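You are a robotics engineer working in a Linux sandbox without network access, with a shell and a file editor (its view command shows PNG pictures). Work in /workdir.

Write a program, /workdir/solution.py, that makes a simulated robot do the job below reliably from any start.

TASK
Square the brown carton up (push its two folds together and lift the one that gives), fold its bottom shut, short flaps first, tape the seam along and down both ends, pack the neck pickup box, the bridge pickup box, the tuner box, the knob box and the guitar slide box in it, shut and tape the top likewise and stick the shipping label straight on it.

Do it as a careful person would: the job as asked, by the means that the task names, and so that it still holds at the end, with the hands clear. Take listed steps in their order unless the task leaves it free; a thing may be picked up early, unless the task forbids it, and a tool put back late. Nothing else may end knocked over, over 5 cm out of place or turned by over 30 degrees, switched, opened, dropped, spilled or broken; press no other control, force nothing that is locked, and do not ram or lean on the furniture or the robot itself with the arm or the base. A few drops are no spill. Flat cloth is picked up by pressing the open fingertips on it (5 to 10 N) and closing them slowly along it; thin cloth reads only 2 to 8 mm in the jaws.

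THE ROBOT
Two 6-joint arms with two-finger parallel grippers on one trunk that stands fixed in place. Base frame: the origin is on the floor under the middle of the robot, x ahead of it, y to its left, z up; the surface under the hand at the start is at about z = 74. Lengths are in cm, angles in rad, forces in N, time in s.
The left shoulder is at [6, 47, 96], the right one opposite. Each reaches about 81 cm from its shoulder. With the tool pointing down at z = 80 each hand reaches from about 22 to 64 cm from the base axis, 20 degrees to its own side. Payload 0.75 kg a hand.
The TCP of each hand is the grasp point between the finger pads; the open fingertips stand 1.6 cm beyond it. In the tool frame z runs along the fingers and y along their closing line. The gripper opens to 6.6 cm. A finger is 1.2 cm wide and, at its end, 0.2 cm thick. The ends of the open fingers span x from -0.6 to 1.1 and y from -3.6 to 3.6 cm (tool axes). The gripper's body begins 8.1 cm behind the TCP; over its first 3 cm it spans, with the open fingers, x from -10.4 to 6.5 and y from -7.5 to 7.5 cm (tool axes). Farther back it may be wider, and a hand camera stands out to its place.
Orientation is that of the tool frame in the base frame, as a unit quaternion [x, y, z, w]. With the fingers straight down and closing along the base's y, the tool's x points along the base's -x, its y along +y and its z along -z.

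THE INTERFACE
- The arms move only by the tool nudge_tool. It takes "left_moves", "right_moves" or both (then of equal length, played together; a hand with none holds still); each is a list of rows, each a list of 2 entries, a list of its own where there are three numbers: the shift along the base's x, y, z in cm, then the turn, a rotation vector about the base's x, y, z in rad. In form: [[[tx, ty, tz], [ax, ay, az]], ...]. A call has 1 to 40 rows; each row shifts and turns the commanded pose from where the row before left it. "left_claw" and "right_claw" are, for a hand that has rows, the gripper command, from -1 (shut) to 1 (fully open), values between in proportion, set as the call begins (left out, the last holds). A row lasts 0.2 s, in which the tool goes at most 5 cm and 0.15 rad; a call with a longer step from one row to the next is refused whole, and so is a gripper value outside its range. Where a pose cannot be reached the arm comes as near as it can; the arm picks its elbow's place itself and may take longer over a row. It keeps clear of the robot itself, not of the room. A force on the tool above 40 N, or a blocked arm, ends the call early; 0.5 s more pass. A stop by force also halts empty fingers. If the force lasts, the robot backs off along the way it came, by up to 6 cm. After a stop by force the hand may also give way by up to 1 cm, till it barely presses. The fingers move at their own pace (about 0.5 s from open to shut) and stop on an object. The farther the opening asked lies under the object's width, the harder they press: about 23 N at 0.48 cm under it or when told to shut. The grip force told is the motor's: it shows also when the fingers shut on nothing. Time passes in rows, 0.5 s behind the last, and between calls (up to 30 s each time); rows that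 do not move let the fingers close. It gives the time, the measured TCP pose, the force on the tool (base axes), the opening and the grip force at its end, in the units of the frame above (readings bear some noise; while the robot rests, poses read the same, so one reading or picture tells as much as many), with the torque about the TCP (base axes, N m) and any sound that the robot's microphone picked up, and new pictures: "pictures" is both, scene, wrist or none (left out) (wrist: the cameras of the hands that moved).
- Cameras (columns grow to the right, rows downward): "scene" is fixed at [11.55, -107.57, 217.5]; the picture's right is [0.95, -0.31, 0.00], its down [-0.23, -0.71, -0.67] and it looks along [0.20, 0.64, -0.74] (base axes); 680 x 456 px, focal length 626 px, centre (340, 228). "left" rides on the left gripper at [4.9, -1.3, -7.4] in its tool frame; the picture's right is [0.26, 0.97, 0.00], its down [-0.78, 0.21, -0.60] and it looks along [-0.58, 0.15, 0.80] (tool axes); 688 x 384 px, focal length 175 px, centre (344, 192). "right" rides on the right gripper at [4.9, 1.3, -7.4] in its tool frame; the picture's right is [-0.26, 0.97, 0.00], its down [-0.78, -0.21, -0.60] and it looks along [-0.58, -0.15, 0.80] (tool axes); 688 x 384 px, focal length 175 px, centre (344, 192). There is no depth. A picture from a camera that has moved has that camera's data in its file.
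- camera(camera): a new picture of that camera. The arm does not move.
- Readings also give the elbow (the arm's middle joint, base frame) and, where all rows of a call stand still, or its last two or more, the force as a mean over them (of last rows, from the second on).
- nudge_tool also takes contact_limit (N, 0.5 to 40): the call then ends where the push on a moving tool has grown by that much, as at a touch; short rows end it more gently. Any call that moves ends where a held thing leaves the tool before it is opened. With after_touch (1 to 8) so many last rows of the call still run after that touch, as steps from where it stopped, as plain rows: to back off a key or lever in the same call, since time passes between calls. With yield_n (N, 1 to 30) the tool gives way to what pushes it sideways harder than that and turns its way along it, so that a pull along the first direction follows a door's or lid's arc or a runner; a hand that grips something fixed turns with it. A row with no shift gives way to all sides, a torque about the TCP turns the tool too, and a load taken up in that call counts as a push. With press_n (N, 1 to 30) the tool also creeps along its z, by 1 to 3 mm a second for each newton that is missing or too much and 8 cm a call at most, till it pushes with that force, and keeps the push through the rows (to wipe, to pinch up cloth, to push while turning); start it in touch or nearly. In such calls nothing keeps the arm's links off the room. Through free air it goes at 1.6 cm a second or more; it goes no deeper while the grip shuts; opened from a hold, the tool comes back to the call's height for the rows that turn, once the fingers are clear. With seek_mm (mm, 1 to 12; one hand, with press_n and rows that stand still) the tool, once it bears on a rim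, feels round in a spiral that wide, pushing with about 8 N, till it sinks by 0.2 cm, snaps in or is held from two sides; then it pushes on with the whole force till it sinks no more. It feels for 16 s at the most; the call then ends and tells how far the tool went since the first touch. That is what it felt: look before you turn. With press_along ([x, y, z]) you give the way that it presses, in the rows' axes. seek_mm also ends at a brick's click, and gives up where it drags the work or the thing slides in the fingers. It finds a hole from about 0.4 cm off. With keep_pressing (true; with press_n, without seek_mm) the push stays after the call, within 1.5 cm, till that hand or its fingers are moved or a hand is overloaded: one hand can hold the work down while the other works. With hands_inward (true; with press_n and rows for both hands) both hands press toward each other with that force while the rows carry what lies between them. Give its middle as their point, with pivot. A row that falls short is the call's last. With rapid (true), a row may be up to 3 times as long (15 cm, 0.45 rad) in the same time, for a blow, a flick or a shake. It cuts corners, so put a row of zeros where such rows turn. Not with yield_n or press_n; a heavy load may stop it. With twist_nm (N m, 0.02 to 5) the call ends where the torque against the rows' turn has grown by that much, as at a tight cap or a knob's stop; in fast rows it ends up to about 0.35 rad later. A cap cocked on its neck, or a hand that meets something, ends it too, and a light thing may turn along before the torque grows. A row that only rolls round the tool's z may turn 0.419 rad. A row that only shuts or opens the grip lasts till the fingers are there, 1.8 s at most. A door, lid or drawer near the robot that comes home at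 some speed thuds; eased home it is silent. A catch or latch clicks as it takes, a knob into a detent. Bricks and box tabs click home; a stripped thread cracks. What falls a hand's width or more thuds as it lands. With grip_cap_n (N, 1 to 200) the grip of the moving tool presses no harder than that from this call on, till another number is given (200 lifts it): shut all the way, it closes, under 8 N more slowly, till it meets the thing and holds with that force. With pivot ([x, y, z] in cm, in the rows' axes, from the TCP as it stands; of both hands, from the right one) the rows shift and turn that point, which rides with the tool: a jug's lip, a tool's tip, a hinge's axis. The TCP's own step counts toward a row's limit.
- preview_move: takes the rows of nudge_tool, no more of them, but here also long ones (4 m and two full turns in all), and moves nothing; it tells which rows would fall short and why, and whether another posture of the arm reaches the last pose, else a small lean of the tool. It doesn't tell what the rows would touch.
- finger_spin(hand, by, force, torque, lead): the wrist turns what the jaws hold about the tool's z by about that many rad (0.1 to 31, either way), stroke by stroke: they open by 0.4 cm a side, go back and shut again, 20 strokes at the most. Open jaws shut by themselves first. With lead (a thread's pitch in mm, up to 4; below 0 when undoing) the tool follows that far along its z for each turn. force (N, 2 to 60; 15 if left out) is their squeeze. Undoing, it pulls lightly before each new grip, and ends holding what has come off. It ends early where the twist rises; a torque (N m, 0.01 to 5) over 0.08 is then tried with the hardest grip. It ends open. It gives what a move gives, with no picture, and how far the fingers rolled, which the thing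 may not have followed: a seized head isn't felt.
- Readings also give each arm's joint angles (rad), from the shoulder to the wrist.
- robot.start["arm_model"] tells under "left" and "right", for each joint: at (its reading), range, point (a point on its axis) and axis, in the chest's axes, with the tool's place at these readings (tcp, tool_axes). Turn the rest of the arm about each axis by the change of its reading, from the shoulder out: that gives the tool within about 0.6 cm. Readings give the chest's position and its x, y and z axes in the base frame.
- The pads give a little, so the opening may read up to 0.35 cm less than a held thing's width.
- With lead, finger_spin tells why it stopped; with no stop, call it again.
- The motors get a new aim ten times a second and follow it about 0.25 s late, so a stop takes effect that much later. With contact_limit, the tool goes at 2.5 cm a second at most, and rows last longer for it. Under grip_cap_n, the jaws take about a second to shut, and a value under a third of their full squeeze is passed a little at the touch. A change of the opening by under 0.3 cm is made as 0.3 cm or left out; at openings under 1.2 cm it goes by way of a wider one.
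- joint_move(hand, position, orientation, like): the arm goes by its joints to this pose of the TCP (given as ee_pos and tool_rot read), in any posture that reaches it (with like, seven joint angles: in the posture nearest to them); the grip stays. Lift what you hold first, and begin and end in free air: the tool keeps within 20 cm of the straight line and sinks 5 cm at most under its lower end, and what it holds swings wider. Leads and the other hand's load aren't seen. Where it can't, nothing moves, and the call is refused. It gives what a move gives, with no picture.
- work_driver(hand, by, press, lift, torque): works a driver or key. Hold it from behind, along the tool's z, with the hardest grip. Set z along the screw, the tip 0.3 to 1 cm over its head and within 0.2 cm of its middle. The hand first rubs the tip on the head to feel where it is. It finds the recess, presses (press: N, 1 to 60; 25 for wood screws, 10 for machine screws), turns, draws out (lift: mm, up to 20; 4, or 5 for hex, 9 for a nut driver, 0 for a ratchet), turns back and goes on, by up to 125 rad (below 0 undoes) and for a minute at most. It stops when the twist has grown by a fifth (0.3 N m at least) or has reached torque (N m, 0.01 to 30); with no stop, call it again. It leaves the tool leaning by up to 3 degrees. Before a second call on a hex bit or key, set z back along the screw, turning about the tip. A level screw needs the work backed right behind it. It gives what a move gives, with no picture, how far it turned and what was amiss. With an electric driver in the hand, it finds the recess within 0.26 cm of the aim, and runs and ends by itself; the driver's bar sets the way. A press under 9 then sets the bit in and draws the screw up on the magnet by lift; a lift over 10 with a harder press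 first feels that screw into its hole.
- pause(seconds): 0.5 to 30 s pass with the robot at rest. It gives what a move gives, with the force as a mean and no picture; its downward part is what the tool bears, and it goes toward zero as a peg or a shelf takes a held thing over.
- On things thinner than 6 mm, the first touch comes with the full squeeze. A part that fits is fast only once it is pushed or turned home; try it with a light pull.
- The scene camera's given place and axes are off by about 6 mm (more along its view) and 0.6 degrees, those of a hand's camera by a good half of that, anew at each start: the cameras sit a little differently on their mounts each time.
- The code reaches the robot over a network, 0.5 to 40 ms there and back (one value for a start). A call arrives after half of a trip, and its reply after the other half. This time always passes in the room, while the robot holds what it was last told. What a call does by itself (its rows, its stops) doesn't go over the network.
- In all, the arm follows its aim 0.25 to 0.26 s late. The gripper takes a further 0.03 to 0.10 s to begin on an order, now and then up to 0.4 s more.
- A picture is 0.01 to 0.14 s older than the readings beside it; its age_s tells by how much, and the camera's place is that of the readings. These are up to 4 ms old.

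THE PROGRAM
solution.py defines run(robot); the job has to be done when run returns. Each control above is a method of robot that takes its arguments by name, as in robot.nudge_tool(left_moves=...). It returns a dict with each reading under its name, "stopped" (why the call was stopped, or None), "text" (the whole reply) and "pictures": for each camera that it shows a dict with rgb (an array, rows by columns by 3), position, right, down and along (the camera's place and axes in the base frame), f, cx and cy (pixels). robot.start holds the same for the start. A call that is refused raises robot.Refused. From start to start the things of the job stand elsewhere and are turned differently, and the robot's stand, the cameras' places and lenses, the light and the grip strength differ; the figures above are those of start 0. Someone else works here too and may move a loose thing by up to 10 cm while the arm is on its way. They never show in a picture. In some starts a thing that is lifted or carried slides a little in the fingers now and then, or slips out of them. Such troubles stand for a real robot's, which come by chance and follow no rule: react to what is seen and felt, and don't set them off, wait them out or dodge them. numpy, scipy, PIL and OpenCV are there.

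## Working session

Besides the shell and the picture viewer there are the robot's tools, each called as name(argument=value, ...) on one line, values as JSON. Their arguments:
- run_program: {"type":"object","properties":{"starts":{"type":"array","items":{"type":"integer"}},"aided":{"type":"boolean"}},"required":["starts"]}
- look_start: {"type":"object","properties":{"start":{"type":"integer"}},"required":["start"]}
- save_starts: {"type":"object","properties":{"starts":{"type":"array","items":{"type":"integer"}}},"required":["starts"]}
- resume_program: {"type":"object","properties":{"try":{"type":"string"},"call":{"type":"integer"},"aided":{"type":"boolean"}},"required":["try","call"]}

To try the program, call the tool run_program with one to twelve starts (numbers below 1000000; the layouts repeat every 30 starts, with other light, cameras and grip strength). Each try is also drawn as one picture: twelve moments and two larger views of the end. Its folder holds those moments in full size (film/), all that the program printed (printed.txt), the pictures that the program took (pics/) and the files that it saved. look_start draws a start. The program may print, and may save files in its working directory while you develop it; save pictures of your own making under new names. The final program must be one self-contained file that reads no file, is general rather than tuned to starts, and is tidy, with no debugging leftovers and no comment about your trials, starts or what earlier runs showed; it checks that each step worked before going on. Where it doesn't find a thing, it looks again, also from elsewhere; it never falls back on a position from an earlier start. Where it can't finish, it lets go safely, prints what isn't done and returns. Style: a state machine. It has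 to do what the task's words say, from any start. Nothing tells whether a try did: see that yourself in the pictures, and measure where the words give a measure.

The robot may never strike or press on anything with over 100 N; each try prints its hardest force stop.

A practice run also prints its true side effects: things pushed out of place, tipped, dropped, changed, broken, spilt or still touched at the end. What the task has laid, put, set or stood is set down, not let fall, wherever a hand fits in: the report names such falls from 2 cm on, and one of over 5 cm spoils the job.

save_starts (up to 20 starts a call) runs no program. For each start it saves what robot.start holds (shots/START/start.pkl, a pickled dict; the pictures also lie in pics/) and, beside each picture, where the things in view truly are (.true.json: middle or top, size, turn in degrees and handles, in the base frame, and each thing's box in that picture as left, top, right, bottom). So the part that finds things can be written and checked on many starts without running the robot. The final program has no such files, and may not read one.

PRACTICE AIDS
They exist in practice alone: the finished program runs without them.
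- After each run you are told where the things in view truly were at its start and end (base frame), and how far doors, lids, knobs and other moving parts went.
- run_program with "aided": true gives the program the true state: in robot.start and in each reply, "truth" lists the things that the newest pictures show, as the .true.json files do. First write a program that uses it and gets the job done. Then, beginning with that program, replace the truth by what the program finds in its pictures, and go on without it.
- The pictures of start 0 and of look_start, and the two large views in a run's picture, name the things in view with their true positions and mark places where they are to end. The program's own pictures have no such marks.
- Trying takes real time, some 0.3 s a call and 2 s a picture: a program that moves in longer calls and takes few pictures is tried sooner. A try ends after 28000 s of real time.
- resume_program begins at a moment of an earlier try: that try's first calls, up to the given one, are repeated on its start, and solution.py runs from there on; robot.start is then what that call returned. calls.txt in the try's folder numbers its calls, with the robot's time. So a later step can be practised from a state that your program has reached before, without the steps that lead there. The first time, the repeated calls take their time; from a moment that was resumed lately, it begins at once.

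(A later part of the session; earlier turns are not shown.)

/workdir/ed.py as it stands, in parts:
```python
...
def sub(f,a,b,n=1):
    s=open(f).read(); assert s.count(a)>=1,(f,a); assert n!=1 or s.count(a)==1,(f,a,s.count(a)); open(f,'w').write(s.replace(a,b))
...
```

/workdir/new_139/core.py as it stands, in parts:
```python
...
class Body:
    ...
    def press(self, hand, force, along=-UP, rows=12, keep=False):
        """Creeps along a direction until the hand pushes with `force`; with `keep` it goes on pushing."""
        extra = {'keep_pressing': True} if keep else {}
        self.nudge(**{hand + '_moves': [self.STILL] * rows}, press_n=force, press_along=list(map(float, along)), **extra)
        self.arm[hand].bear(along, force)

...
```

```bash
cd /workdir && cat b.sh && wc -l new/*.py && cat new/square.py
```

```text
#!/bin/bash
# b.sh final | b.sh [STOP_STATE [GIVEUP [RUN START CALL]]]
cd /workdir; cat new/{core,see,things,eyes,handle,square,shut,tape,pack,job}.py > solution.py
if [ "$1" != final ]; then
echo "STOP='${1:-done}'; GIVEUP=${2:-4}" >> solution.py
if [ -n "$3" ]; then python3 - >> solution.py <<E
import pickle,zlib,base64
D=pickle.load(open('runs/$3_start$4/data.pkl','rb')); S=D['states'][$5]
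print('RESUME=%r'%base64.b64encode(zlib.compress(pickle.dumps((S,D['lessons'][:S['lessons']])))))
E
fi
cat new/dev.py >> solution.py; [ -n "$X" ] && cat $X >> solution.py
fi
python3 -m py_compile solution.py
   444 new/core.py
   126 new/dev.py
   162 new/eyes.py
   143 new/handle.py
   203 new/job.py
   109 new/pack.py
   375 new/see.py
   237 new/shut.py
   138 new/square.py
   128 new/tape.py
   172 new/things.py
  2237 total


# ---------------------------------------------------------------- squaring the carton and standing it up

BENCH, MIDDLE = level_pose(50.5, 2, -90), level_pose(42, 0, 0)
FLAT_MIDDLE = Pose((8, 0, 0))
OUTER = {'left': vec(.25, 3.3, 1.6), 'right': vec(.25, -3.3, 1.6)}


def on_fold(hand, out, v, w):
    """The open hand with its outer fingertip `out` cm beside a fold of the flat carton, in the frame of its middle."""
    return place((-SIDE[hand] * (19 + out), v, w), tool(20, 24, -105) if hand == 'left' else tool(155, 20, 100), OUTER[hand])


def pinch(hand, bend=0., back=0.):
    """A hand on an upper short flap of the upright carton, bent inward by `bend` degrees."""
    s = SIDE[hand]
    return Pose((2.5, s * 11.15, 4.7), Rx(s * bend)) @ Pose((0, 0, 5.6 + back), tool(0, -14))


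class Squaring(Handling):
    def fold_points(self, v):
        """What the hands sweep when they take the flat carton by its folds, `v` cm off their middles."""
        middle = self.flat.pose @ FLAT_MIDDLE
        return np.vstack([(middle @ on_fold(h, 1.8, v, w))(hand_points(6.6)) for h in HANDS for w in (0, 3)])

    def fold_place(self):
        """Where along the folds the hands have most room, within the right arm's reach."""
        obstacles, middle = self.obstacles(self.flat), self.flat.pose @ FLAT_MIDDLE
        places = [v for v in (0, -1.5, 1.5, -3, 3, -4.5) if self.right.margin(middle @ on_fold('right', -2.3, v, 2)) > .1]
        return max(places + [-6], key=lambda v: min(1.5, clearance(self.fold_points(v), obstacles)) - abs(v) / 8)

    def push_flat(self):
        """Pushes the flat carton away from what hems in its left fold."""
        at = lambda pose, out, w: place(pose(-11 - out, 0, w), tool(pose.yaw, -5))
        flat = self.close_on(self.flat, lambda pose: self.travel(87, left=at(pose, 2, 2.5), left_claw=-1), 'left')
        self.move(left=at(flat, 2, 1.3))
        floor = self.feel('left')
        self.move(left=[at(flat, 2, floor + .35), at(flat, -5, floor + .35)], step=.6, free=False)
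        self.move(left=[at(flat, -4, floor + 1), at(flat, -4, 9)])
        self.spot(self.flat, 'scene', 'left')

    def carry_flat(self):
        """Pushes the two folds together and carries the flat carton between them to the bench."""
        def hover(pose):
            v = self.fold_place()
            if clearance(self.fold_points(v), self.obstacles(self.flat)) < -.5:
                raise Failed('there is no room for the hands beside the folds')
            self.travel(86, **{h: pose @ FLAT_MIDDLE @ on_fold(h, 1.8, v, 2) for h in HANDS}, left_claw=1, right_claw=1)
        now, want, v = self.close_on(self.flat, hover, *HANDS) @ FLAT_MIDDLE, BENCH @ FLAT_MIDDLE, self.fold_place()
        at = lambda hand, frame, out, w: frame @ on_fold(hand, out, v, w)
        self.move(**{h: at(h, now, 1.5, 1.3) for h in HANDS})
        floor = {h: self.feel(h, OUTER[h]) for h in HANDS}
        if max(floor.values()) > 1.8:
            raise Failed('something lies beside the folds')
        both = lambda frames, out, w: {h: [at(h, f, out, floor[h] + w) for f in frames] for h in HANDS}
        self.press('left', 5, rows=3, keep=True)
        self.move(right=at('right', now, 1.5, floor['right'] + .35))
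        now = now @ Pose((-1.3, 0, 0))
        self.move(right=at('right', now, -1, floor['right'] + .35), step=.5, free=False)
        self.move(left=at('left', now, -.5, floor['left'] + .2), step=.4, free=False)
        half = Pose((now.p[0], (now.p[1] + want.p[1]) / 2, TABLE), now.R)
        self.move(**both([now] + [half.toward(want, t) for t in np.linspace(0, 1, 5)], -.7, 1.75), step=.9, free=False)
        self.move(**both([want], -.35, .7), step=.5, free=False)
        self.flat.pose = BENCH
        self.move(**{h: [at(h, want, 2, floor[h] + 1), at(h, want, 2, 4)] for h in HANDS}, step=1)
        self.spot(self.flat)

    def pin_flat(self, height):
        """Slips the left fingertips between the layers, `height` cm over the table, and pins the lower layer down."""
        pin = lambda pose, v, w: place(pose(2.5, v, w), tool(pose.yaw + 90, 48, 90))
        anchor = lambda pose: place(pose(6, 3, 2.8), tool(48, 32))
        hover = lambda pose: self.travel(84, left=pin(pose, -14.6, 2), right=anchor(pose), left_claw=-1, right_claw=-1)
        flat = self.close_on(self.flat, hover, *HANDS)
        self.press('right', 10, keep=True)
        self.move(left=pin(flat, -14.4, 1.2))
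        floor = self.feel('left')
        self.reach(left=pin(flat, -14, floor + height), tolerance=.12)
        self.move(left=pin(flat, -11.4, floor + height), step=.3, free=False)
        self.press('left', 6, unit(flat.R[:, 1] - UP))
        self.press('left', 12, keep=True, rows=8)
        self.move(right=self.right.goal + UP * 4)
        if self.left.pose(TIP)[2] > TABLE + floor + .75:
            raise Failed('the fingertips did not get between the layers')

    def lift_fold(self):
        """Lifts the free fold and leads it over and back, until the walls stay square; gives whether it gave."""
        flat = self.flat.pose
        along, fingers = flat.R[:, 0], lambda tilt: tool(flat.yaw + 160, tilt, 105)
        beside = lambda w: place(flat(28.8, -3, w), fingers(20), OUTER['right'])
        self.travel(80, right=beside(1.5), right_claw=1)
        floor = self.feel('right', OUTER['right'])

        def arc(angle):
            t = min(1, angle / 45)
            return place(flat(vec(11, -3, floor) + Ry(-angle) @ vec(15.5 - 2 * t, 0, -.15 * t)),
                         fingers(np.interp(angle, (0, 30, 90, 150), (20, 50, 50, 32))), OUTER['right'])
        self.move(right=beside(floor + .3))
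        self.move(right=arc(0) + UP * .2 - along * .3, step=.5, free=False)
        self.move(right=[arc(a) for a in (5, 10, 15, 20, 30)], step=.7, free=False)
        try:
            gave = self.see_tube(28, 15, 3, loaded=HANDS) > 18
        except Failed:
            gave = False
        if not gave:
            self.move(right=[arc(a) for a in (20, 10, 3)] + [beside(floor + 1)], step=.7)
        angle, far = 30, 135
        for _ in range(5 * gave):
            self.move(right=[arc(a) for a in np.linspace(angle, far, 9)], step=1.3, free=False, wait=15)
            self.move(right=[arc(a) for a in np.linspace(far, 68, 8)], step=.9, free=False)
            angle, rest = 68, self.see_tube(88, 78, loaded=['left'])
            if rest > 88:
                break
        self.move(left=[self.left.goal + UP * 1.3, self.left.goal + UP * 1.3 - flat.R[:, 1] * 5.5], step=.5)
        self.move(right=self.right.goal + along * 4, left=self.left.goal + UP * 5)
        return gave

    def stand_up(self):
        """Takes the lying carton by two short flaps and stands it on the other end's flaps."""
        def lying():
            angle = np.radians(self.see_tube(90))
            return Pose(self.flat.pose(8.15 * np.cos(angle), 0, 8.3), Rz(self.flat.pose.yaw + 90) @ Ry(-90))
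        both = lambda *frames, **how: {h: [f @ pinch(h, **how) for f in frames] for h in HANDS}
        self.travel(92, **{h: p[0] for h, p in both(lying(), back=6).items()}, left_claw=claw(5), right_claw=claw(5))
        start, end = lying(), MIDDLE + UP * ON_SKIRT
        self.reach(**both(start, back=5), step=1.2)
        self.reach(**both(start), step=1.2)
        self.grip(left=0, right=0, wait=6)
        a, b = (frame + UP * (TABLE + 17 - frame.p[2]) for frame in (start, end))
        self.move(**both(a), step=1.2, holding=True)
        turning = lambda hand, t: (a.toward(b, t) - UP * 2 * t ** 3) @ pinch(hand, -25 * t ** 3)
        self.move(**{h: [turning(h, t) for t in np.linspace(0, 1, 10)[1:]] for h in HANDS}, step=1.5, turn=.08)
        self.move(**both(end, bend=-25), step=.6, free=False)
        self.flat.pose, self.carton = None, Carton(end, (-6, -6, 0, 0), (0, 0, 0, 0))
        loose = {h: end @ Pose(pinch(h, -3).p, pinch(h, -25).R) for h in HANDS}
        self.move(**loose, step=.8, left_claw=1, right_claw=1)
        self.move(**{h: p + UP * 5.5 for h, p in loose.items()}, step=1.2)
        self.see_carton()
```

```bash
cd /workdir && python3 - <<'E'
from ed import *
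sub('square.py',"self.press('left', 12, keep=True, rows=8)","self.press('left', 8, keep=True, rows=8)")
E
cd /workdir && ./b.sh fold_bottom 2 && cat new/dev.py | head -130 && grep -n "def press" -A22 new/core.py
```

```text
# ======== dev harness: logs only
import builtins,pickle,traceback,time,base64,zlib,sys
DEVLINE=sys._getframe().f_lineno
MOCK=globals().get('MOCK',False); STOP=globals().get('STOP','done'); RESUME=globals().get('RESUME')
np.set_printoptions(precision=1,suppress=True,linewidth=200,legacy='1.25')
_LOG=open('log.txt','w'); _TR=open('trace.txt','w'); REC=[]; LESSONS=[]; STATES={}; TRUTH={}; FRESH={}
def log(*a): builtins.print(*a,file=_LOG); _LOG.flush(); trace(*a)
def trace(*a): builtins.print(*a,file=_TR); _TR.flush()
def print(*a): builtins.print(*a); log('!!!',*a)
def caller(n=2):
    fs=[f for f in traceback.extract_stack() if 'solution' in f.filename and f.lineno<DEVLINE and f.name not in SKIP]
    return '>'.join(f'{f.name}:{f.lineno}' for f in fs[-n:])
SKIP={'work','run','nudge','move','reach','travel','swing','sweep','grip','press','rub','feel','clamp','look','<lambda>','best_fit','learn','pick_out','spot','see_carton','see_tube','<listcomp>'}
PARTS={'front bottom flap':((0,-5.05,-8.15),(-1,0,0)),'front top flap':((0,5.05,-8.15),(1,0,0)),'back bottom flap':((0,-5.05,8.15),(1,0,0)),'back top flap':((0,5.05,8.15),(-1,0,0)),
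 'right bottom flap':((11.15,-4.7,0),(0,0,-1)),'right top flap':((11.15,4.7,0),(0,0,1)),'left bottom flap':((-11.15,-4.7,0),(0,0,1)),'left top flap':((-11.15,4.7,0),(0,0,-1)),
 'right wall':((11.15,0,0),(0,-1,0)),'left wall':((-11.15,0,0),(0,-1,0)),'back wall':((0,0,8.15),(0,-1,0))}
def true_box(T):
    wl=[T['brown carton '+n]['now'] if n!='back wall' else 180-T['brown carton '+n]['now'] for n in ('right wall','left wall','back wall') if 'brown carton '+n in T]
    if not wl: return None
    th=wl[0]; s,c=np.sin(np.radians(th)),np.cos(np.radians(th)); M=np.array([[1,0,c],[0,1,0],[0,0,s]]); A=[];B=[];a=[];bb=[]
    for n,(p,ax) in PARTS.items():
        t=T.get('brown carton '+n)
        if t: A.append(M@p+(0,0,.15*c*(1 if n.split()[0] in('left','back') else -1)));B.append(t['centre' if 'wall' in n else 'pivot']);a.append(M@ax);bb.append(t['axis'])
    if len(A)<3: return None
    A,B,a,bb=(np.array(x,float) for x in (A,B,a,bb))
    R=Rotation.align_vectors(np.vstack([B-B.mean(0),bb*8]),np.vstack([A-A.mean(0),a*8]))[0].as_matrix(); K=Pose(B.mean(0)-R@A.mean(0),R)
    v=R[:,1]; end='top' if v[2]>0 else 'bottom'; names=('left','right','back','front') if end=='top' else ('left','right','front','back')
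    fl=' '.join('%.0f'%T[k]['now'] if (k:='brown carton %s %s flap'%(n,end)) in T else '?' for n in names)
    tilt=np.degrees(np.arccos(min(1,np.abs(R[2]).max())))
    return K,th,'%s y%.1f t%.0f w%.0f [%s]'%(K.p,wrap(heading(R[:,0])+90,180),tilt,th,fl)
class Spy:
    def __init__(s,robot): s.r=robot; s.start=robot.start; s.Refused=robot.Refused; s.n=0; s.pic=2; s.job=None; s.note(robot.start)
    def note(s,o):
        for t in o.get('truth') or []: TRUTH[t['name']]=FRESH[t['name']]=t
    def __getattr__(s,name):
        def call(**k):
            s.n+=1
            if name!='camera': FRESH.clear()
            o=getattr(s.r,name)(**k); s.note(o)
            if not MOCK: REC.append((name,{a:b for a,b in o.items() if a not in('pictures','arm_model')},{c:{a:b for a,b in p.items() if a!='rgb'} for c,p in (o.get('pictures') or {}).items()} if name=='camera' else None,caller()))
            if name=='camera': s.pic+=1; return o
            extra=[l for l in o.get('text','').split('\n') if l and not l.startswith(('left_','right_','time_s','chest','left joints','right joints','truth','stopped','picture','stops so'))]
            if o.get('stopped'): log('STOP',s.n,caller(),o['stopped'][:110])
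            if extra: log('  TXT',s.n,caller(1),str(extra)[:200])
            b=s.job
            if b:
                b.take(o); F=b.carton.frame if b.carton else Pose(); hs=[h for h in HANDS if h+'_moves' in k or k.get('hand')==h]; tb=true_box(FRESH)
                trace(s.n,'%.0f'%o['time_s'],caller(),'P%d'%k['press_n'] if 'press_n' in k else '',*['%s%s>%s F%s w%.1f'%(h[0],F.local(b.arm[h].pose(TIP)),b.arm[h].goal(TIP)-b.arm[h].pose(TIP),np.round(o[h+'_wrist_force']).astype(int),b.arm[h].width) for h in hs],tb[2] if tb else '')
            return o
        return call
_bf=Eyes.best_fit
def best_fit(b,shape,guesses,spread,views,bar=.3):
    t0=time.process_time(); fits=[Fit(shape,g,spread,views,b.errors,bar) for g in guesses]; own=getattr(shape,'__self__',None)
    _F=globals()['Fit']; it=iter(fits); globals()['Fit']=lambda *a,**k:next(it)
    try: fit=_bf(b,shape,guesses,spread,views,bar)
    finally: globals()['Fit']=_F
    f=fit or max(fits,key=lambda f:f.merit,default=None); head='%s #%d p%d %s'%(caller(1),b.robot.n,b.robot.pic,''.join(v.camera[0] for v in views))
    if not f: log('see',head,'no guess'); return fit
    x=f.figures; tb=true_box(FRESH); head+=' %sq%.2f/%d m%.0f z%.0f'%('' if fit else 'REJECT ',f.quality,f.count,f.merit,f.z@f.z)
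    if isinstance(own,Thing) and own is not b.flat:
        t=FRESH.get('red tape gun' if own is b.gun else own.name)
        log('see',head,own.name[:6],x[:3],*([x[3:]] if own.tumbled else []),'d%s %.0f t%.0f z%.1f'%(x[:2]-t['centre'][:2],wrap(x[2]-t['yaw'],180),t['tilt'],t['centre'][2]-TABLE-own.height) if t else '')
    elif len(x)==3:
        t=FRESH.get('shipping label'); F=b.carton.frame; log('see',head,'label',x,*([F.local(t['centre']),wrap(t['yaw']-F.yaw,180)] if t else []))
    elif len(x)==5: log('see',head,'lag',x,tb and tb[2])
    elif len(x)<5:
        P=tb and tb[0](-8.15*np.cos(np.radians(tb[1])),0,-8.15*np.sin(np.radians(tb[1])))
        log('see',head,'tube',x,'d%s %.1f true w%.0f z%.1f'%(x[:2]-P[:2],wrap(x[2]-heading(tb[0].R[:,0])),tb[1],P[2]-TABLE) if tb else '')
    else:
        c=x[-14:]; log('see',head,*(['gun',x[:6]] if len(x)>14 else []),'box',c[:3],'w%.0f'%c[4]+(' TILT %.0f'%c[13] if c[13] else ''),c[5:9].round().astype(int),*(['d%s %.1f'%(c[:2]-tb[0].p[:2],wrap(c[2]-heading(tb[0].R[:,0])-90,180)),'| true',tb[2][tb[2].index(' t')+1:],'z%.1f'%(tb[0].p[2]-c[3])] if tb else []))
    if globals().get('ONFIT'): ONFIT(b,f,head)
    return fit
Eyes.best_fit=best_fit
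_learn=Errors.learn
class Site:
    def __init__(s,site,unrest): s.site,s.unrest=site,unrest
def learn(e,views,H,g): LESSONS.append(([(v.site,v.unrest) for v in views],H,g)); _learn(e,views,H,g)
Errors.learn=learn
def plain(x): return {k:((v.p,v.R) if isinstance(v,Pose) else v) for k,v in x.items()}
def snapshot(b):
    P=lambda p:p and (p.p,p.R)
    return dict(state=b.state,lessons=len(LESSONS),tints=dict(b.tints),poses=[P(t.pose) for t in [b.flat,b.gun,b.label]+b.items],home=P(b.gun_home),wall=b.left.wall,
      carton=b.carton and (P(b.carton.frame),b.carton.upper.copy(),b.carton.lower.copy()),arms={h:(a.aim,a.sent,a.side) for h,a in b.arm.items()},call=b.robot.n)
def restore(b,S,L):
    P=lambda p:p and Pose(*p)
    for sites,H,g in L: b.errors.learn([Site(*x) for x in sites],H,g)
    b.state,b.tints,b.gun_home=S['state'],S['tints'],P(S['home']); b.robot.n=S['call']; b.left.wall=S.get('wall',62); b.flat.angle=90. if S['state']=='stand_carton' else 2.
    for t,p in zip([b.flat,b.gun,b.label]+b.items,S['poses']): t.pose=P(p)
    if S['carton']: b.carton=Carton(P(S['carton'][0]),*S['carton'][1:])
    for h,x in S['arms'].items(): b.arm[h].aim,b.arm[h].sent,b.arm[h].side=x
_tc=Job.tape_cover
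def tape_cover(b):
    r=[1] if MOCK else _tc(b); log('tape cover',b.robot.n,np.array(r)*100); return r
Job.tape_cover=tape_cover
_sw=Job.see_wall
def see_wall(b): _sw(b); log('wall',b.left.wall)
Job.see_wall=see_wall
class Halt(BaseException): pass
def staged(name):
    inner=getattr(Job,name)
    def state(b):
        if b.state!=name: return inner(b)
        STATES[b.robot.n]=snapshot(b); log('=====',name,'call',b.robot.n,'t',b.reply['time_s'],'cpu %.0f'%time.process_time())
        if name==STOP: raise Halt
        try: return inner(b)
        except Failed as e:
            if not MOCK and not globals().get('REPLAY'):
                for c in CAMERAS: b.robot.camera(camera=c)
                tb=true_box(FRESH); log('   at failure p%d'%b.robot.pic,tb and tb[2],[f'{f.name}:{f.lineno}' for f in traceback.extract_tb(e.__traceback__)][1:])
            elif globals().get('REPLAY'):
                for c in CAMERAS: b.robot.camera(camera=c)
            if sum(b.failures.values())>=globals().get('GIVEUP',4): log('!!! giving up:',e); raise Halt
            raise
    setattr(Job,name,state)
for _n in Job.STATES[:-1]: staged(_n)
def run(robot):
    spy=Spy(robot); b=Job(spy); spy.job=b
    if RESUME: restore(b,*pickle.loads(zlib.decompress(base64.b64decode(RESUME))))
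    if globals().get('SETUP'): SETUP(b)
    try: b.work()
    except Halt: pass
    except Exception: log('CRASH',traceback.format_exc()); builtins.print('CRASH',traceback.format_exc()[-400:])
    finally:
        log('END',b.state,b.reply['time_s'],'cpu %.0f'%time.process_time(),dict(b.failures)); builtins.print('END',b.state,dict(b.failures))
        if not MOCK and not globals().get('REPLAY'): pickle.dump(dict(rec=REC,lessons=LESSONS,states=STATES,start={k:v for k,v in robot.start.items()},resume=RESUME),open('data.pkl','wb'))
425:    def press(self, hand, force, along=-UP, rows=12, keep=False):
426-        """Creeps along a direction until the hand pushes with `force`; with `keep` it goes on pushing."""
427-        extra = {'keep_pressing': True} if keep else {}
428-        self.nudge(**{hand + '_moves': [self.STILL] * rows}, press_n=force, press_along=list(map(float, along)), **extra)
429-        self.arm[hand].bear(along, force)
430-
431-    def rub(self, hand, poses, force, along=-UP, keep=False, **args):
432-        """Goes through poses while pushing with `force` along a direction."""
433-        extra = {'keep_pressing': True} if keep else {}
434-        self.move(**{hand: poses}, free=False, press_n=force, press_along=list(map(float, along)), **extra, **args)
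435-        self.arm[hand].bear(along, force)
436-
437-    def feel(self, hand, part=TIP):
438-        """Touches what lies under a fingertip; gives the height above the table at which it is felt."""
439-        self.press(hand, 5)
440-        return self.arm[hand].pose(part)[2] - TABLE
441-
442-
443-def claw(width):
444-    return float(np.clip(width / 3.3 - 1, -1, 1))
```

run_program(starts=[122,92,113,100,101,104,105,107,109,116,118,120], aided=true)

```text
start 122: the program ran to its end; ended at 157 s after 100 calls; force stops 0; side effects: none; picture: runs/146_start122/film.png
truly, at the start (base frame, cm): brown carton middle [44.4, 13.1, 74.2], turned -84.0 degrees; neck pickup box middle [37.2, 33.0, 75.8], turned -85.0 degrees; brown carton inside top [39.9, 12.6, 82.3], turned -84.0 degrees; bridge pickup box middle [49.2, 33.8, 75.8], turned -99.0 degrees; tuner box middle [45.9, 44.4, 75.7], turned 156.0 degrees; knob box middle [54.4, 52.9, 75.3], turned 88.0 degrees; guitar slide box middle [44.0, -39.6, 75.5], turned -19.0 degrees; shipping label middle [59.9, 37.9, 81.5], turned -86.0 degrees; brown carton back bottom flap middle [37.0, -3.8, 75.1], turned to 0.0 degrees (shut 90.0, open 0.0); brown carton front bottom flap middle [35.3, 12.1, 74.2], turned to 0.0 degrees (shut 90.0, open 0.0); brown carton left bottom flap middle [35.4, 15.2, 74.8], turned to 0.0 degrees (shut 90.0, open 0.0); brown carton back wall middle [46.0, -2.8, 75.1], turned to 178.0 degrees (shut 90.0, open 0.0); brown carton left wall middle [44.1, 16.1, 74.8], turned to 2.0 degrees (shut 90.0, open 0.0); brown carton back top flap middle [55.1, -1.9, 75.1], turned to 0.0 degrees (shut 90.0, open 0.0); brown carton front top flap middle [53.5, 14.0,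 74.2], turned to 0.0 degrees (shut 90.0, open 0.0); label feeder middle [62.5, 38.1, 77.7], turned -86.0 degrees
truly, at the end (base frame, cm): brown carton middle [33.9, 0.4, 87.1], turned -91.0 degrees; neck pickup box middle [37.2, 33.0, 75.8], turned -85.0 degrees; brown carton inside top [42.0, 0.3, 91.6], turned -91.0 degrees; bridge pickup box middle [49.2, 33.8, 75.8], turned -99.0 degrees; tuner box middle [45.9, 44.4, 75.7], turned 156.0 degrees; knob box middle [54.4, 52.9, 75.3], turned 88.0 degrees; guitar slide box middle [44.0, -39.6, 75.5], turned -19.0 degrees; shipping label middle [59.9, 37.9, 81.5], turned -86.0 degrees; brown carton right bottom flap middle [41.9, -11.4, 95.9], turned to -7.3 degrees (shut 90.0, open 0.0); brown carton left bottom flap middle [42.2, 12.0, 95.9], turned to -7.3 degrees (shut 90.0, open 0.0); brown carton back bottom flap middle [50.2, 0.3, 96.3], turned to 0.0 degrees (shut 90.0, open 0.0); brown carton right wall middle [41.9, -10.9, 87.1], turned to 90.3 degrees (shut 90.0, open 0.0); brown carton left wall middle [42.2, 11.5, 87.1], turned to 90.3 degrees (shut 90.0, open 0.0); brown carton front bottom flap middle [33.9, 0.4, 96.3], turned to 0.0 degrees (shut 90.0, open 0.0); brown carton back wall middle [50.2, 0.3, 87.1], turned to 89.7 degrees (shut 90.0, open 0.0); brown carton right top flap middle [41.9, -10.9, 78.4], turned to -0.0 degrees (shut 90.0, open 0.0)
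truly, parts that move: brown carton back bottom flap turns from 90 (shut) to 0 (open) degrees: 0 at the start, 0 to 0 on the way, 0 at the end; brown carton front bottom flap turns from 90 (shut) to 0 (open) degrees: 0 at the start, -0.1 to 0.3 on the way, 0 at the end; brown carton left bottom flap turns from 90 (shut) to 0 (open) degrees: 0 at the start, -23.1 to 1.4 on the way, -7.3 at the end; brown carton back wall turns from 90 (shut) to 0 (open) degrees: 178 at the start, 45 to 178 on the way, 89.7 at the end; brown carton left wall turns from 90 (shut) to 0 (open) degrees: 2 at the start, 2 to 91.1 on the way, 90.3 at the end; brown carton back top flap turns from 90 (shut) to 0 (open) degrees: 0 at the start, 0 to 0 on the way, 0 at the end; brown carton front top flap turns from 90 (shut) to 0 (open) degrees: 0 at the start, 0 to 0.1 on the way, 0.1 at the end; brown carton left top flap turns from 90 (shut) to 0 (open) degrees: 0 at the start, 0 to 0 on the way, 0 at the end
END fold_bottom {}

start 92: the program ran to its end; ended at 155 s after 96 calls; force stops 0; side effects: none; picture: runs/146_start92/film.png
truly, at the start (base frame, cm): brown carton middle [44.4, 13.1, 74.2], turned -84.0 degrees; neck pickup box middle [37.2, 33.0, 75.8], turned -85.0 degrees; brown carton inside top [39.9, 12.6, 82.3], turned -84.0 degrees; bridge pickup box middle [49.2, 33.8, 75.8], turned -99.0 degrees; tuner box middle [45.9, 44.4, 75.7], turned 156.0 degrees; knob box middle [54.4, 52.9, 75.3], turned 88.0 degrees; guitar slide box middle [44.0, -39.6, 75.5], turned -19.0 degrees; shipping label middle [59.9, 37.9, 81.5], turned -86.0 degrees; brown carton back bottom flap middle [37.0, -3.8, 75.1], turned to 0.0 degrees (shut 90.0, open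 0.0); brown carton front bottom flap middle [35.3, 12.1, 74.2], turned to 0.0 degrees (shut 90.0, open 0.0); brown carton back wall middle [46.0, -2.8, 75.1], turned to 178.0 degrees (shut 90.0, open 0.0); brown carton left bottom flap middle [35.4, 15.2, 74.8], turned to 0.0 degrees (shut 90.0, open 0.0); brown carton left wall middle [44.1, 16.1, 74.8], turned to 2.0 degrees (shut 90.0, open 0.0); label feeder middle [62.5, 38.1, 77.7], turned -86.0 degrees; brown carton left top flap middle [52.8, 17.0, 74.8], turned to 0.0 degrees (shut 90.0, open 0.0); brown carton back top flap middle [55.1, -1.9, 75.1], turned to 0.0 degrees (shut 90.0, open 0.0)
truly, at the end (base frame, cm): brown carton middle [34.2, 0.5, 87.1], turned -91.0 degrees; neck pickup box middle [37.2, 33.0, 75.8], turned -85.0 degrees; brown carton inside top [42.4, 0.4, 91.6], turned -91.0 degrees; bridge pickup box middle [49.2, 33.8, 75.8], turned -99.0 degrees; tuner box middle [45.9, 44.4, 75.7], turned 156.0 degrees; knob box middle [54.4, 52.9, 75.3], turned 88.0 degrees; guitar slide box middle [44.0, -39.6, 75.5], turned -19.0 degrees; shipping label middle [59.9, 37.9, 81.5], turned -86.0 degrees; brown carton left bottom flap middle [42.6, 12.1, 95.9], turned to -7.7 degrees (shut 90.0, open 0.0); brown carton right bottom flap middle [42.2, -11.4, 95.9], turned to -7.4 degrees (shut 90.0, open 0.0); brown carton back bottom flap middle [50.6, 0.2, 96.3], turned to 0.0 degrees (shut 90.0, open 0.0); brown carton left wall middle [42.6, 11.5, 87.1], turned to 89.6 degrees (shut 90.0, open 0.0); brown carton right wall middle [42.2, -10.8, 87.1], turned to 89.6 degrees (shut 90.0, open 0.0); brown carton front bottom flap middle [34.2, 0.5, 96.3], turned to 0.0 degrees (shut 90.0, open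 0.0); brown carton back wall middle [50.6, 0.2, 87.1], turned to 90.4 degrees (shut 90.0, open 0.0); brown carton left top flap middle [42.6, 11.5, 78.4], turned to 0.0 degrees (shut 90.0, open 0.0)
truly, parts that move: brown carton back bottom flap turns from 90 (shut) to 0 (open) degrees: 0 at the start, 0 to 0 on the way, 0 at the end; brown carton front bottom flap turns from 90 (shut) to 0 (open) degrees: 0 at the start, -0.1 to 0 on the way, 0 at the end; brown carton back wall turns from 90 (shut) to 0 (open) degrees: 178 at the start, 45 to 178 on the way, 90.4 at the end; brown carton left bottom flap turns from 90 (shut) to 0 (open) degrees: 0 at the start, -22.9 to 1.3 on the way, -7.7 at the end; brown carton left wall turns from 90 (shut) to 0 (open) degrees: 2 at the start, 2 to 91 on the way, 89.6 at the end; brown carton left top flap turns from 90 (shut) to 0 (open) degrees: 0 at the start, 0 to 0 on the way, 0 at the end; brown carton back top flap turns from 90 (shut) to 0 (open) degrees: 0 at the start, 0 to 0 on the way, 0 at the end; brown carton right bottom flap turns from 90 (shut) to 0 (open) degrees: -0 at the start, -21.7 to 2.2 on the way, -7.4 at the end
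END fold_bottom {}

start 113: the program ran to its end; ended at 187 s after 124 calls; force stops 0; side effects: none; picture: runs/146_start113/film.png
truly, at the start (base frame, cm): neck pickup box middle [33.3, 46.9, 75.8], turned -29.0 degrees; brown carton inside top [43.1, 19.1, 82.3], turned -108.0 degrees; bridge pickup box middle [44.3, 38.8, 75.8], turned 120.0 degrees; tuner box middle [36.7, 57.3, 75.7], turned -30.0 degrees; knob box middle [61.6, 56.6, 75.3], turned -115.0 degrees; guitar slide box middle [40.6, -31.4, 75.5], turned -155.0 degrees; shipping label middle [58.5, 41.7, 81.5], turned -77.0 degrees; brown carton back bottom flap middle [33.8, 5.3, 75.1], turned to 0.0 degrees (shut 90.0, open 0.0); brown carton back wall middle [42.5, 2.5, 75.1], turned to 178.0 degrees (shut 90.0, open 0.0); brown carton right wall middle [41.5, -0.4, 74.5], turned to 2.0 degrees (shut 90.0, open 0.0); brown carton front bottom flap middle [38.7, 20.5, 74.2], turned to 0.0 degrees (shut 90.0, open 0.0); brown carton back top flap middle [51.2, -0.3, 75.1], turned to 0.0 degrees (shut 90.0, open 0.0); brown carton left bottom flap middle [39.9, 23.3, 74.8], turned to 0.0 degrees (shut 90.0, open 0.0); brown carton left wall middle [48.3, 20.6, 74.8], turned to 2.0 degrees (shut 90.0, open 0.0); red tape gun middle [44.1, -19.9, 76.9], turned 1.0 degrees; brown carton front top flap middle [56.0, 15.0, 74.2], turned to 0.0 degrees (shut 90.0, open 0.0)
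truly, at the end (base frame, cm): brown carton middle [33.1, 0.2, 87.1], turned -90.0 degrees; neck pickup box middle [33.3, 46.9, 75.8], turned -29.0 degrees; brown carton inside top [41.3, 0.2, 91.6], turned -90.0 degrees; bridge pickup box middle [44.3, 38.8, 75.8], turned 120.0 degrees; tuner box middle [36.7, 57.3, 75.7], turned -30.0 degrees; knob box middle [61.6, 56.6, 75.3], turned -115.0 degrees; guitar slide box middle [41.3, -39.8, 75.5], turned -168.0 degrees; shipping label middle [58.5, 41.7, 81.5], turned -77.0 degrees; brown carton right bottom flap middle [41.2, -11.8, 95.9], turned to -8.0 degrees (shut 90.0, open 0.0); brown carton left bottom flap middle [41.4, 11.7, 95.9], turned to -8.1 degrees (shut 90.0, open 0.0); brown carton back bottom flap middle [49.5, -0.3, 96.3], turned to 0.0 degrees (shut 90.0, open 0.0); brown carton right wall middle [41.2, -11.2, 87.1], turned to 88.5 degrees (shut 90.0, open 0.0); brown carton left wall middle [41.3, 11.1, 87.1], turned to 88.5 degrees (shut 90.0, open 0.0); brown carton front bottom flap middle [33.1, 0.2, 96.3], turned to 0.0 degrees (shut 90.0, open 0.0); brown carton back wall middle [49.5, -0.3, 87.1], turned to 91.5 degrees (shut 90.0, open 0.0); brown carton right top flap middle [41.2, -11.2, 78.4], turned to -0.0 degrees (shut 90.0, open 0.0)
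truly, parts that move: brown carton back bottom flap turns from 90 (shut) to 0 (open) degrees: 0 at the start, 0 to 0 on the way, 0 at the end; brown carton back wall turns from 90 (shut) to 0 (open) degrees: 178 at the start, 45 to 178 on the way, 91.5 at the end; brown carton right wall turns from 90 (shut) to 0 (open) degrees: 2 at the start, 2 to 135 on the way, 88.5 at the end; brown carton front bottom flap turns from 90 (shut) to 0 (open) degrees: 0 at the start, -0.1 to 0.2 on the way, 0 at the end; brown carton back top flap turns from 90 (shut) to 0 (open) degrees: 0 at the start, 0 to 0 on the way, 0 at the end; brown carton left bottom flap turns from 90 (shut) to 0 (open) degrees: 0 at the start, -23.8 to 0.9 on the way, -8.1 at the end; brown carton left wall turns from 90 (shut) to 0 (open) degrees: 2 at the start, 2 to 91.1 on the way, 88.5 at the end; brown carton front top flap turns from 90 (shut) to 0 (open) degrees: 0 at the start, 0 to 0.1 on the way, 0.1 at the end
END fold_bottom {}

start 100: the program ran to its end; ended at 181 s after 119 calls; force stops 0; side effects: none; picture: runs/146_start100/film.png
truly, at the start (base frame, cm): brown carton middle [43.8, 14.0, 74.2], turned -90.0 degrees; neck pickup box middle [29.9, 37.0, 75.8], turned -114.0 degrees; brown carton inside top [39.3, 14.0, 82.3], turned -90.0 degrees; bridge pickup box middle [61.4, 14.9, 75.8], turned -90.0 degrees; tuner box middle [39.9, 54.3, 75.7], turned 133.0 degrees; knob box middle [29.7, 52.6, 75.3], turned 87.0 degrees; guitar slide box middle [43.3, -41.9, 75.5], turned -77.0 degrees; shipping label middle [54.3, 38.0, 81.5], turned -90.0 degrees; brown carton back bottom flap middle [34.7, -2.0, 75.1], turned to 0.0 degrees (shut 90.0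, open 0.0); brown carton front bottom flap middle [34.7, 14.0, 74.2], turned to 0.0 degrees (shut 90.0, open 0.0); brown carton back wall middle [43.8, -2.0, 75.1], turned to 178.0 degrees (shut 90.0, open 0.0); brown carton left bottom flap middle [35.1, 17.0, 74.8], turned to 0.0 degrees (shut 90.0, open 0.0); brown carton left wall middle [43.8, 17.0, 74.8], turned to 2.0 degrees (shut 90.0, open 0.0); brown carton back top flap middle [52.9, -2.0, 75.1], turned to 0.0 degrees (shut 90.0, open 0.0); brown carton front top flap middle [52.9, 14.0, 74.2], turned to 0.0 degrees (shut 90.0, open 0.0); brown carton left top flap middle [52.5, 17.0, 74.8], turned to 0.0 degrees (shut 90.0, open 0.0)
truly, at the end (base frame, cm): brown carton middle [33.5, 0.2, 87.1], turned -90.0 degrees; neck pickup box middle [29.9, 37.0, 75.8], turned -114.0 degrees; brown carton inside top [41.7, 0.2, 91.6], turned -90.0 degrees; bridge pickup box middle [41.7, 37.2, 75.8], turned -15.0 degrees; tuner box middle [39.9, 54.3, 75.7], turned 133.0 degrees; knob box middle [29.7, 52.6, 75.3], turned 87.0 degrees; guitar slide box middle [43.3, -41.9, 75.5], turned -77.0 degrees; shipping label middle [54.3, 38.0, 81.5], turned -90.0 degrees; brown carton right bottom flap middle [41.8, -11.6, 95.9], turned to -7.6 degrees (shut 90.0, open 0.0); brown carton left bottom flap middle [41.6, 11.9, 95.9], turned to -7.6 degrees (shut 90.0, open 0.0); brown carton back bottom flap middle [49.9, 0.1, 96.3], turned to 0.0 degrees (shut 90.0, open 0.0); brown carton right wall middle [41.8, -11.0, 87.1], turned to 89.4 degrees (shut 90.0, open 0.0); brown carton left wall middle [41.6, 11.3, 87.1], turned to 89.4 degrees (shut 90.0, open 0.0); brown carton front bottom flap middle [33.5, 0.2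, 96.3], turned to 0.0 degrees (shut 90.0, open 0.0); brown carton back wall middle [49.9, 0.1, 87.1], turned to 90.6 degrees (shut 90.0, open 0.0); brown carton right top flap middle [41.8, -11.0, 78.4], turned to 0.1 degrees (shut 90.0, open 0.0)
truly, parts that move: brown carton back bottom flap turns from 90 (shut) to 0 (open) degrees: 0 at the start, 0 to 0 on the way, 0 at the end; brown carton front bottom flap turns from 90 (shut) to 0 (open) degrees: 0 at the start, -0.1 to 0 on the way, 0 at the end; brown carton back wall turns from 90 (shut) to 0 (open) degrees: 178 at the start, 45 to 178 on the way, 90.6 at the end; brown carton left bottom flap turns from 90 (shut) to 0 (open) degrees: 0 at the start, -22.8 to 0.5 on the way, -7.6 at the end; brown carton left wall turns from 90 (shut) to 0 (open) degrees: 2 at the start, 2 to 90.9 on the way, 89.4 at the end; brown carton back top flap turns from 90 (shut) to 0 (open) degrees: 0 at the start, 0 to 0 on the way, 0 at the end; brown carton front top flap turns from 90 (shut) to 0 (open) degrees: 0 at the start, 0 to 0.3 on the way, 0.3 at the end; brown carton left top flap turns from 90 (shut) to 0 (open) degrees: 0 at the start, 0 to 0 on the way, -0 at the end
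END fold_bottom {}

start 101: the program ran to its end; ended at 183 s after 119 calls; force stops 0; side effects: none; picture: runs/146_start101/film.png
truly, at the start (base frame, cm): neck pickup box middle [35.7, 33.9, 75.8], turned 57.0 degrees; brown carton inside top [44.3, 14.0, 82.3], turned -90.0 degrees; bridge pickup box middle [45.3, 34.0, 75.8], turned -90.0 degrees; tuner box middle [40.6, 47.0, 75.7], turned -9.0 degrees; knob box middle [39.4, 54.5, 75.3], turned 178.0 degrees; guitar slide box middle [52.8, -38.6, 75.5], turned 140.0 degrees; shipping label middle [59.3, 38.0, 81.5], turned -90.0 degrees; brown carton back bottom flap middle [39.7, -2.0, 75.1], turned to 0.0 degrees (shut 90.0, open 0.0); brown carton back wall middle [48.8, -2.0, 75.1], turned to 178.0 degrees (shut 90.0, open 0.0); brown carton front bottom flap middle [39.7, 14.0, 74.2], turned to 0.0 degrees (shut 90.0, open 0.0); brown carton left bottom flap middle [40.0, 17.0, 74.8], turned to 0.0 degrees (shut 90.0, open 0.0); label feeder middle [61.9, 38.0, 77.7], turned -90.0 degrees; brown carton left wall middle [48.8, 17.0, 74.8], turned to 2.0 degrees (shut 90.0, open 0.0); brown carton back top flap middle [57.9, -2.0, 75.1], turned to 0.0 degrees (shut 90.0, open 0.0); red tape gun middle [51.2, -24.3, 76.9], turned 5.0 degrees; brown carton left top flap middle [57.5, 17.0, 74.8], turned to 0.0 degrees (shut 90.0, open 0.0)
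truly, at the end (base frame, cm): brown carton middle [33.5, 0.3, 87.1], turned -90.0 degrees; neck pickup box middle [35.7, 33.9, 75.8], turned 57.0 degrees; brown carton inside top [41.7, 0.3, 91.6], turned -90.0 degrees; bridge pickup box middle [53.2, 50.9, 75.8], turned -175.0 degrees; tuner box middle [40.6, 47.0, 75.7], turned -9.0 degrees; knob box middle [39.4, 54.5, 75.3], turned 178.0 degrees; guitar slide box middle [52.8, -38.6, 75.5], turned 140.0 degrees; shipping label middle [59.3, 38.0, 81.5], turned -90.0 degrees; brown carton left bottom flap middle [41.8, 11.9, 95.9], turned to -7.1 degrees (shut 90.0, open 0.0); brown carton right bottom flap middle [41.6, -11.5, 95.9], turned to -7.1 degrees (shut 90.0, open 0.0); brown carton back bottom flap middle [49.9, 0.1, 96.3], turned to 0.0 degrees (shut 90.0, open 0.0); brown carton left wall middle [41.8, 11.4, 87.1], turned to 89.2 degrees (shut 90.0, open 0.0); brown carton right wall middle [41.7, -11.0, 87.1], turned to 89.2 degrees (shut 90.0, open 0.0); brown carton front bottom flap middle [33.5, 0.3, 96.3], turned to 0.0 degrees (shut 90.0, open 0.0); brown carton back wall middle [49.9, 0.1, 87.1], turned to 90.8 degrees (shut 90.0, open 0.0); brown carton left top flap middle [41.8, 11.4, 78.4], turned to 0.0 degrees (shut 90.0, open 0.0)
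truly, parts that move: brown carton back bottom flap turns from 90 (shut) to 0 (open) degrees: 0 at the start, 0 to 0 on the way, 0 at the end; brown carton back wall turns from 90 (shut) to 0 (open) degrees: 178 at the start, 45 to 178 on the way, 90.8 at the end; brown carton front bottom flap turns from 90 (shut) to 0 (open) degrees: 0 at the start, -0.1 to 0 on the way, 0 at the end; brown carton left bottom flap turns from 90 (shut) to 0 (open) degrees: 0 at the start, -22.5 to 1.4 on the way, -7.1 at the end; brown carton left wall turns from 90 (shut) to 0 (open) degrees: 2 at the start, 2 to 90.9 on the way, 89.2 at the end; brown carton back top flap turns from 90 (shut) to 0 (open) degrees: 0 at the start, 0 to 0 on the way, 0 at the end; brown carton left top flap turns from 90 (shut) to 0 (open) degrees: 0 at the start, 0 to 0 on the way, 0 at the end; brown carton right bottom flap turns from 90 (shut) to 0 (open) degrees: -0 at the start, -21 to 1.9 on the way, -7.1 at the end
END fold_bottom {}

start 104: the program ran to its end; ended at 186 s after 124 calls; force stops 0; side effects: none; picture: runs/146_start104/film.png
truly, at the start (base frame, cm): brown carton middle [43.8, 19.0, 74.2], turned -90.0 degrees; neck pickup box middle [31.8, 43.4, 75.8], turned 170.0 degrees; brown carton inside top [39.3, 19.0, 82.3], turned -90.0 degrees; bridge pickup box middle [44.5, 40.9, 75.8], turned 154.0 degrees; tuner box middle [30.4, 53.4, 75.7], turned -125.0 degrees; knob box middle [60.1, 31.7, 75.3], turned -90.0 degrees; guitar slide box middle [35.6, -31.2, 75.5], turned -26.0 degrees; shipping label middle [54.3, 43.0, 81.5], turned -90.0 degrees; brown carton back bottom flap middle [34.7, 3.0, 75.1], turned to 0.0 degrees (shut 90.0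, open 0.0); brown carton right bottom flap middle [35.1, 0.0, 74.5], turned to -0.0 degrees (shut 90.0, open 0.0); brown carton back wall middle [43.8, 3.0, 75.1], turned to 178.0 degrees (shut 90.0, open 0.0); brown carton right wall middle [43.8, 0.0, 74.5], turned to 2.0 degrees (shut 90.0, open 0.0); brown carton front bottom flap middle [34.7, 19.0, 74.2], turned to 0.0 degrees (shut 90.0, open 0.0); brown carton left bottom flap middle [35.0, 22.0, 74.8], turned to 0.0 degrees (shut 90.0, open 0.0); brown carton back top flap middle [52.9, 3.0, 75.1], turned to 0.0 degrees (shut 90.0, open 0.0); brown carton left wall middle [43.8, 22.0, 74.8], turned to 2.0 degrees (shut 90.0, open 0.0)
truly, at the end (base frame, cm): brown carton middle [33.5, 0.0, 87.1], turned -89.0 degrees; neck pickup box middle [31.8, 43.4, 75.8], turned 170.0 degrees; brown carton inside top [41.7, 0.2, 91.6], turned -89.0 degrees; bridge pickup box middle [44.5, 40.9, 75.8], turned 154.0 degrees; tuner box middle [30.4, 53.4, 75.7], turned -125.0 degrees; knob box middle [60.4, 31.7, 75.3], turned -88.0 degrees; guitar slide box middle [35.9, -40.0, 75.5], turned 13.0 degrees; shipping label middle [54.3, 43.0, 81.5], turned -90.0 degrees; brown carton right bottom flap middle [42.0, -11.8, 95.8], turned to -8.2 degrees (shut 90.0, open 0.0); brown carton left bottom flap middle [41.4, 11.7, 95.9], turned to -7.6 degrees (shut 90.0, open 0.0); brown carton back bottom flap middle [49.9, 0.1, 96.3], turned to 0.0 degrees (shut 90.0, open 0.0); brown carton right wall middle [42.0, -11.2, 87.1], turned to 88.8 degrees (shut 90.0, open 0.0); brown carton left wall middle [41.4, 11.2, 87.1], turned to 88.8 degrees (shut 90.0, open 0.0); brown carton front bottom flap middle [33.5, 0.0, 96.3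], turned to 0.0 degrees (shut 90.0, open 0.0); brown carton back wall middle [49.9, 0.1, 87.1], turned to 91.2 degrees (shut 90.0, open 0.0); brown carton right top flap middle [42.0, -11.2, 78.4], turned to 0.3 degrees (shut 90.0, open 0.0)
truly, parts that move: brown carton back bottom flap turns from 90 (shut) to 0 (open) degrees: 0 at the start, 0 to 0 on the way, 0 at the end; brown carton right bottom flap turns from 90 (shut) to 0 (open) degrees: -0 at the start, -23.2 to 1.5 on the way, -8.2 at the end; brown carton back wall turns from 90 (shut) to 0 (open) degrees: 178 at the start, 45 to 178 on the way, 91.2 at the end; brown carton right wall turns from 90 (shut) to 0 (open) degrees: 2 at the start, 2 to 135 on the way, 88.8 at the end; brown carton front bottom flap turns from 90 (shut) to 0 (open) degrees: 0 at the start, -0.1 to 0 on the way, 0 at the end; brown carton left bottom flap turns from 90 (shut) to 0 (open) degrees: 0 at the start, -22.9 to 1.5 on the way, -7.6 at the end; brown carton back top flap turns from 90 (shut) to 0 (open) degrees: 0 at the start, 0 to 0 on the way, 0 at the end; brown carton left wall turns from 90 (shut) to 0 (open) degrees: 2 at the start, 2 to 90.8 on the way, 88.8 at the end
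END fold_bottom {}

start 105: the program ran to its end; ended at 154 s after 100 calls; force stops 0; side effects: none; picture: runs/146_start105/film.png
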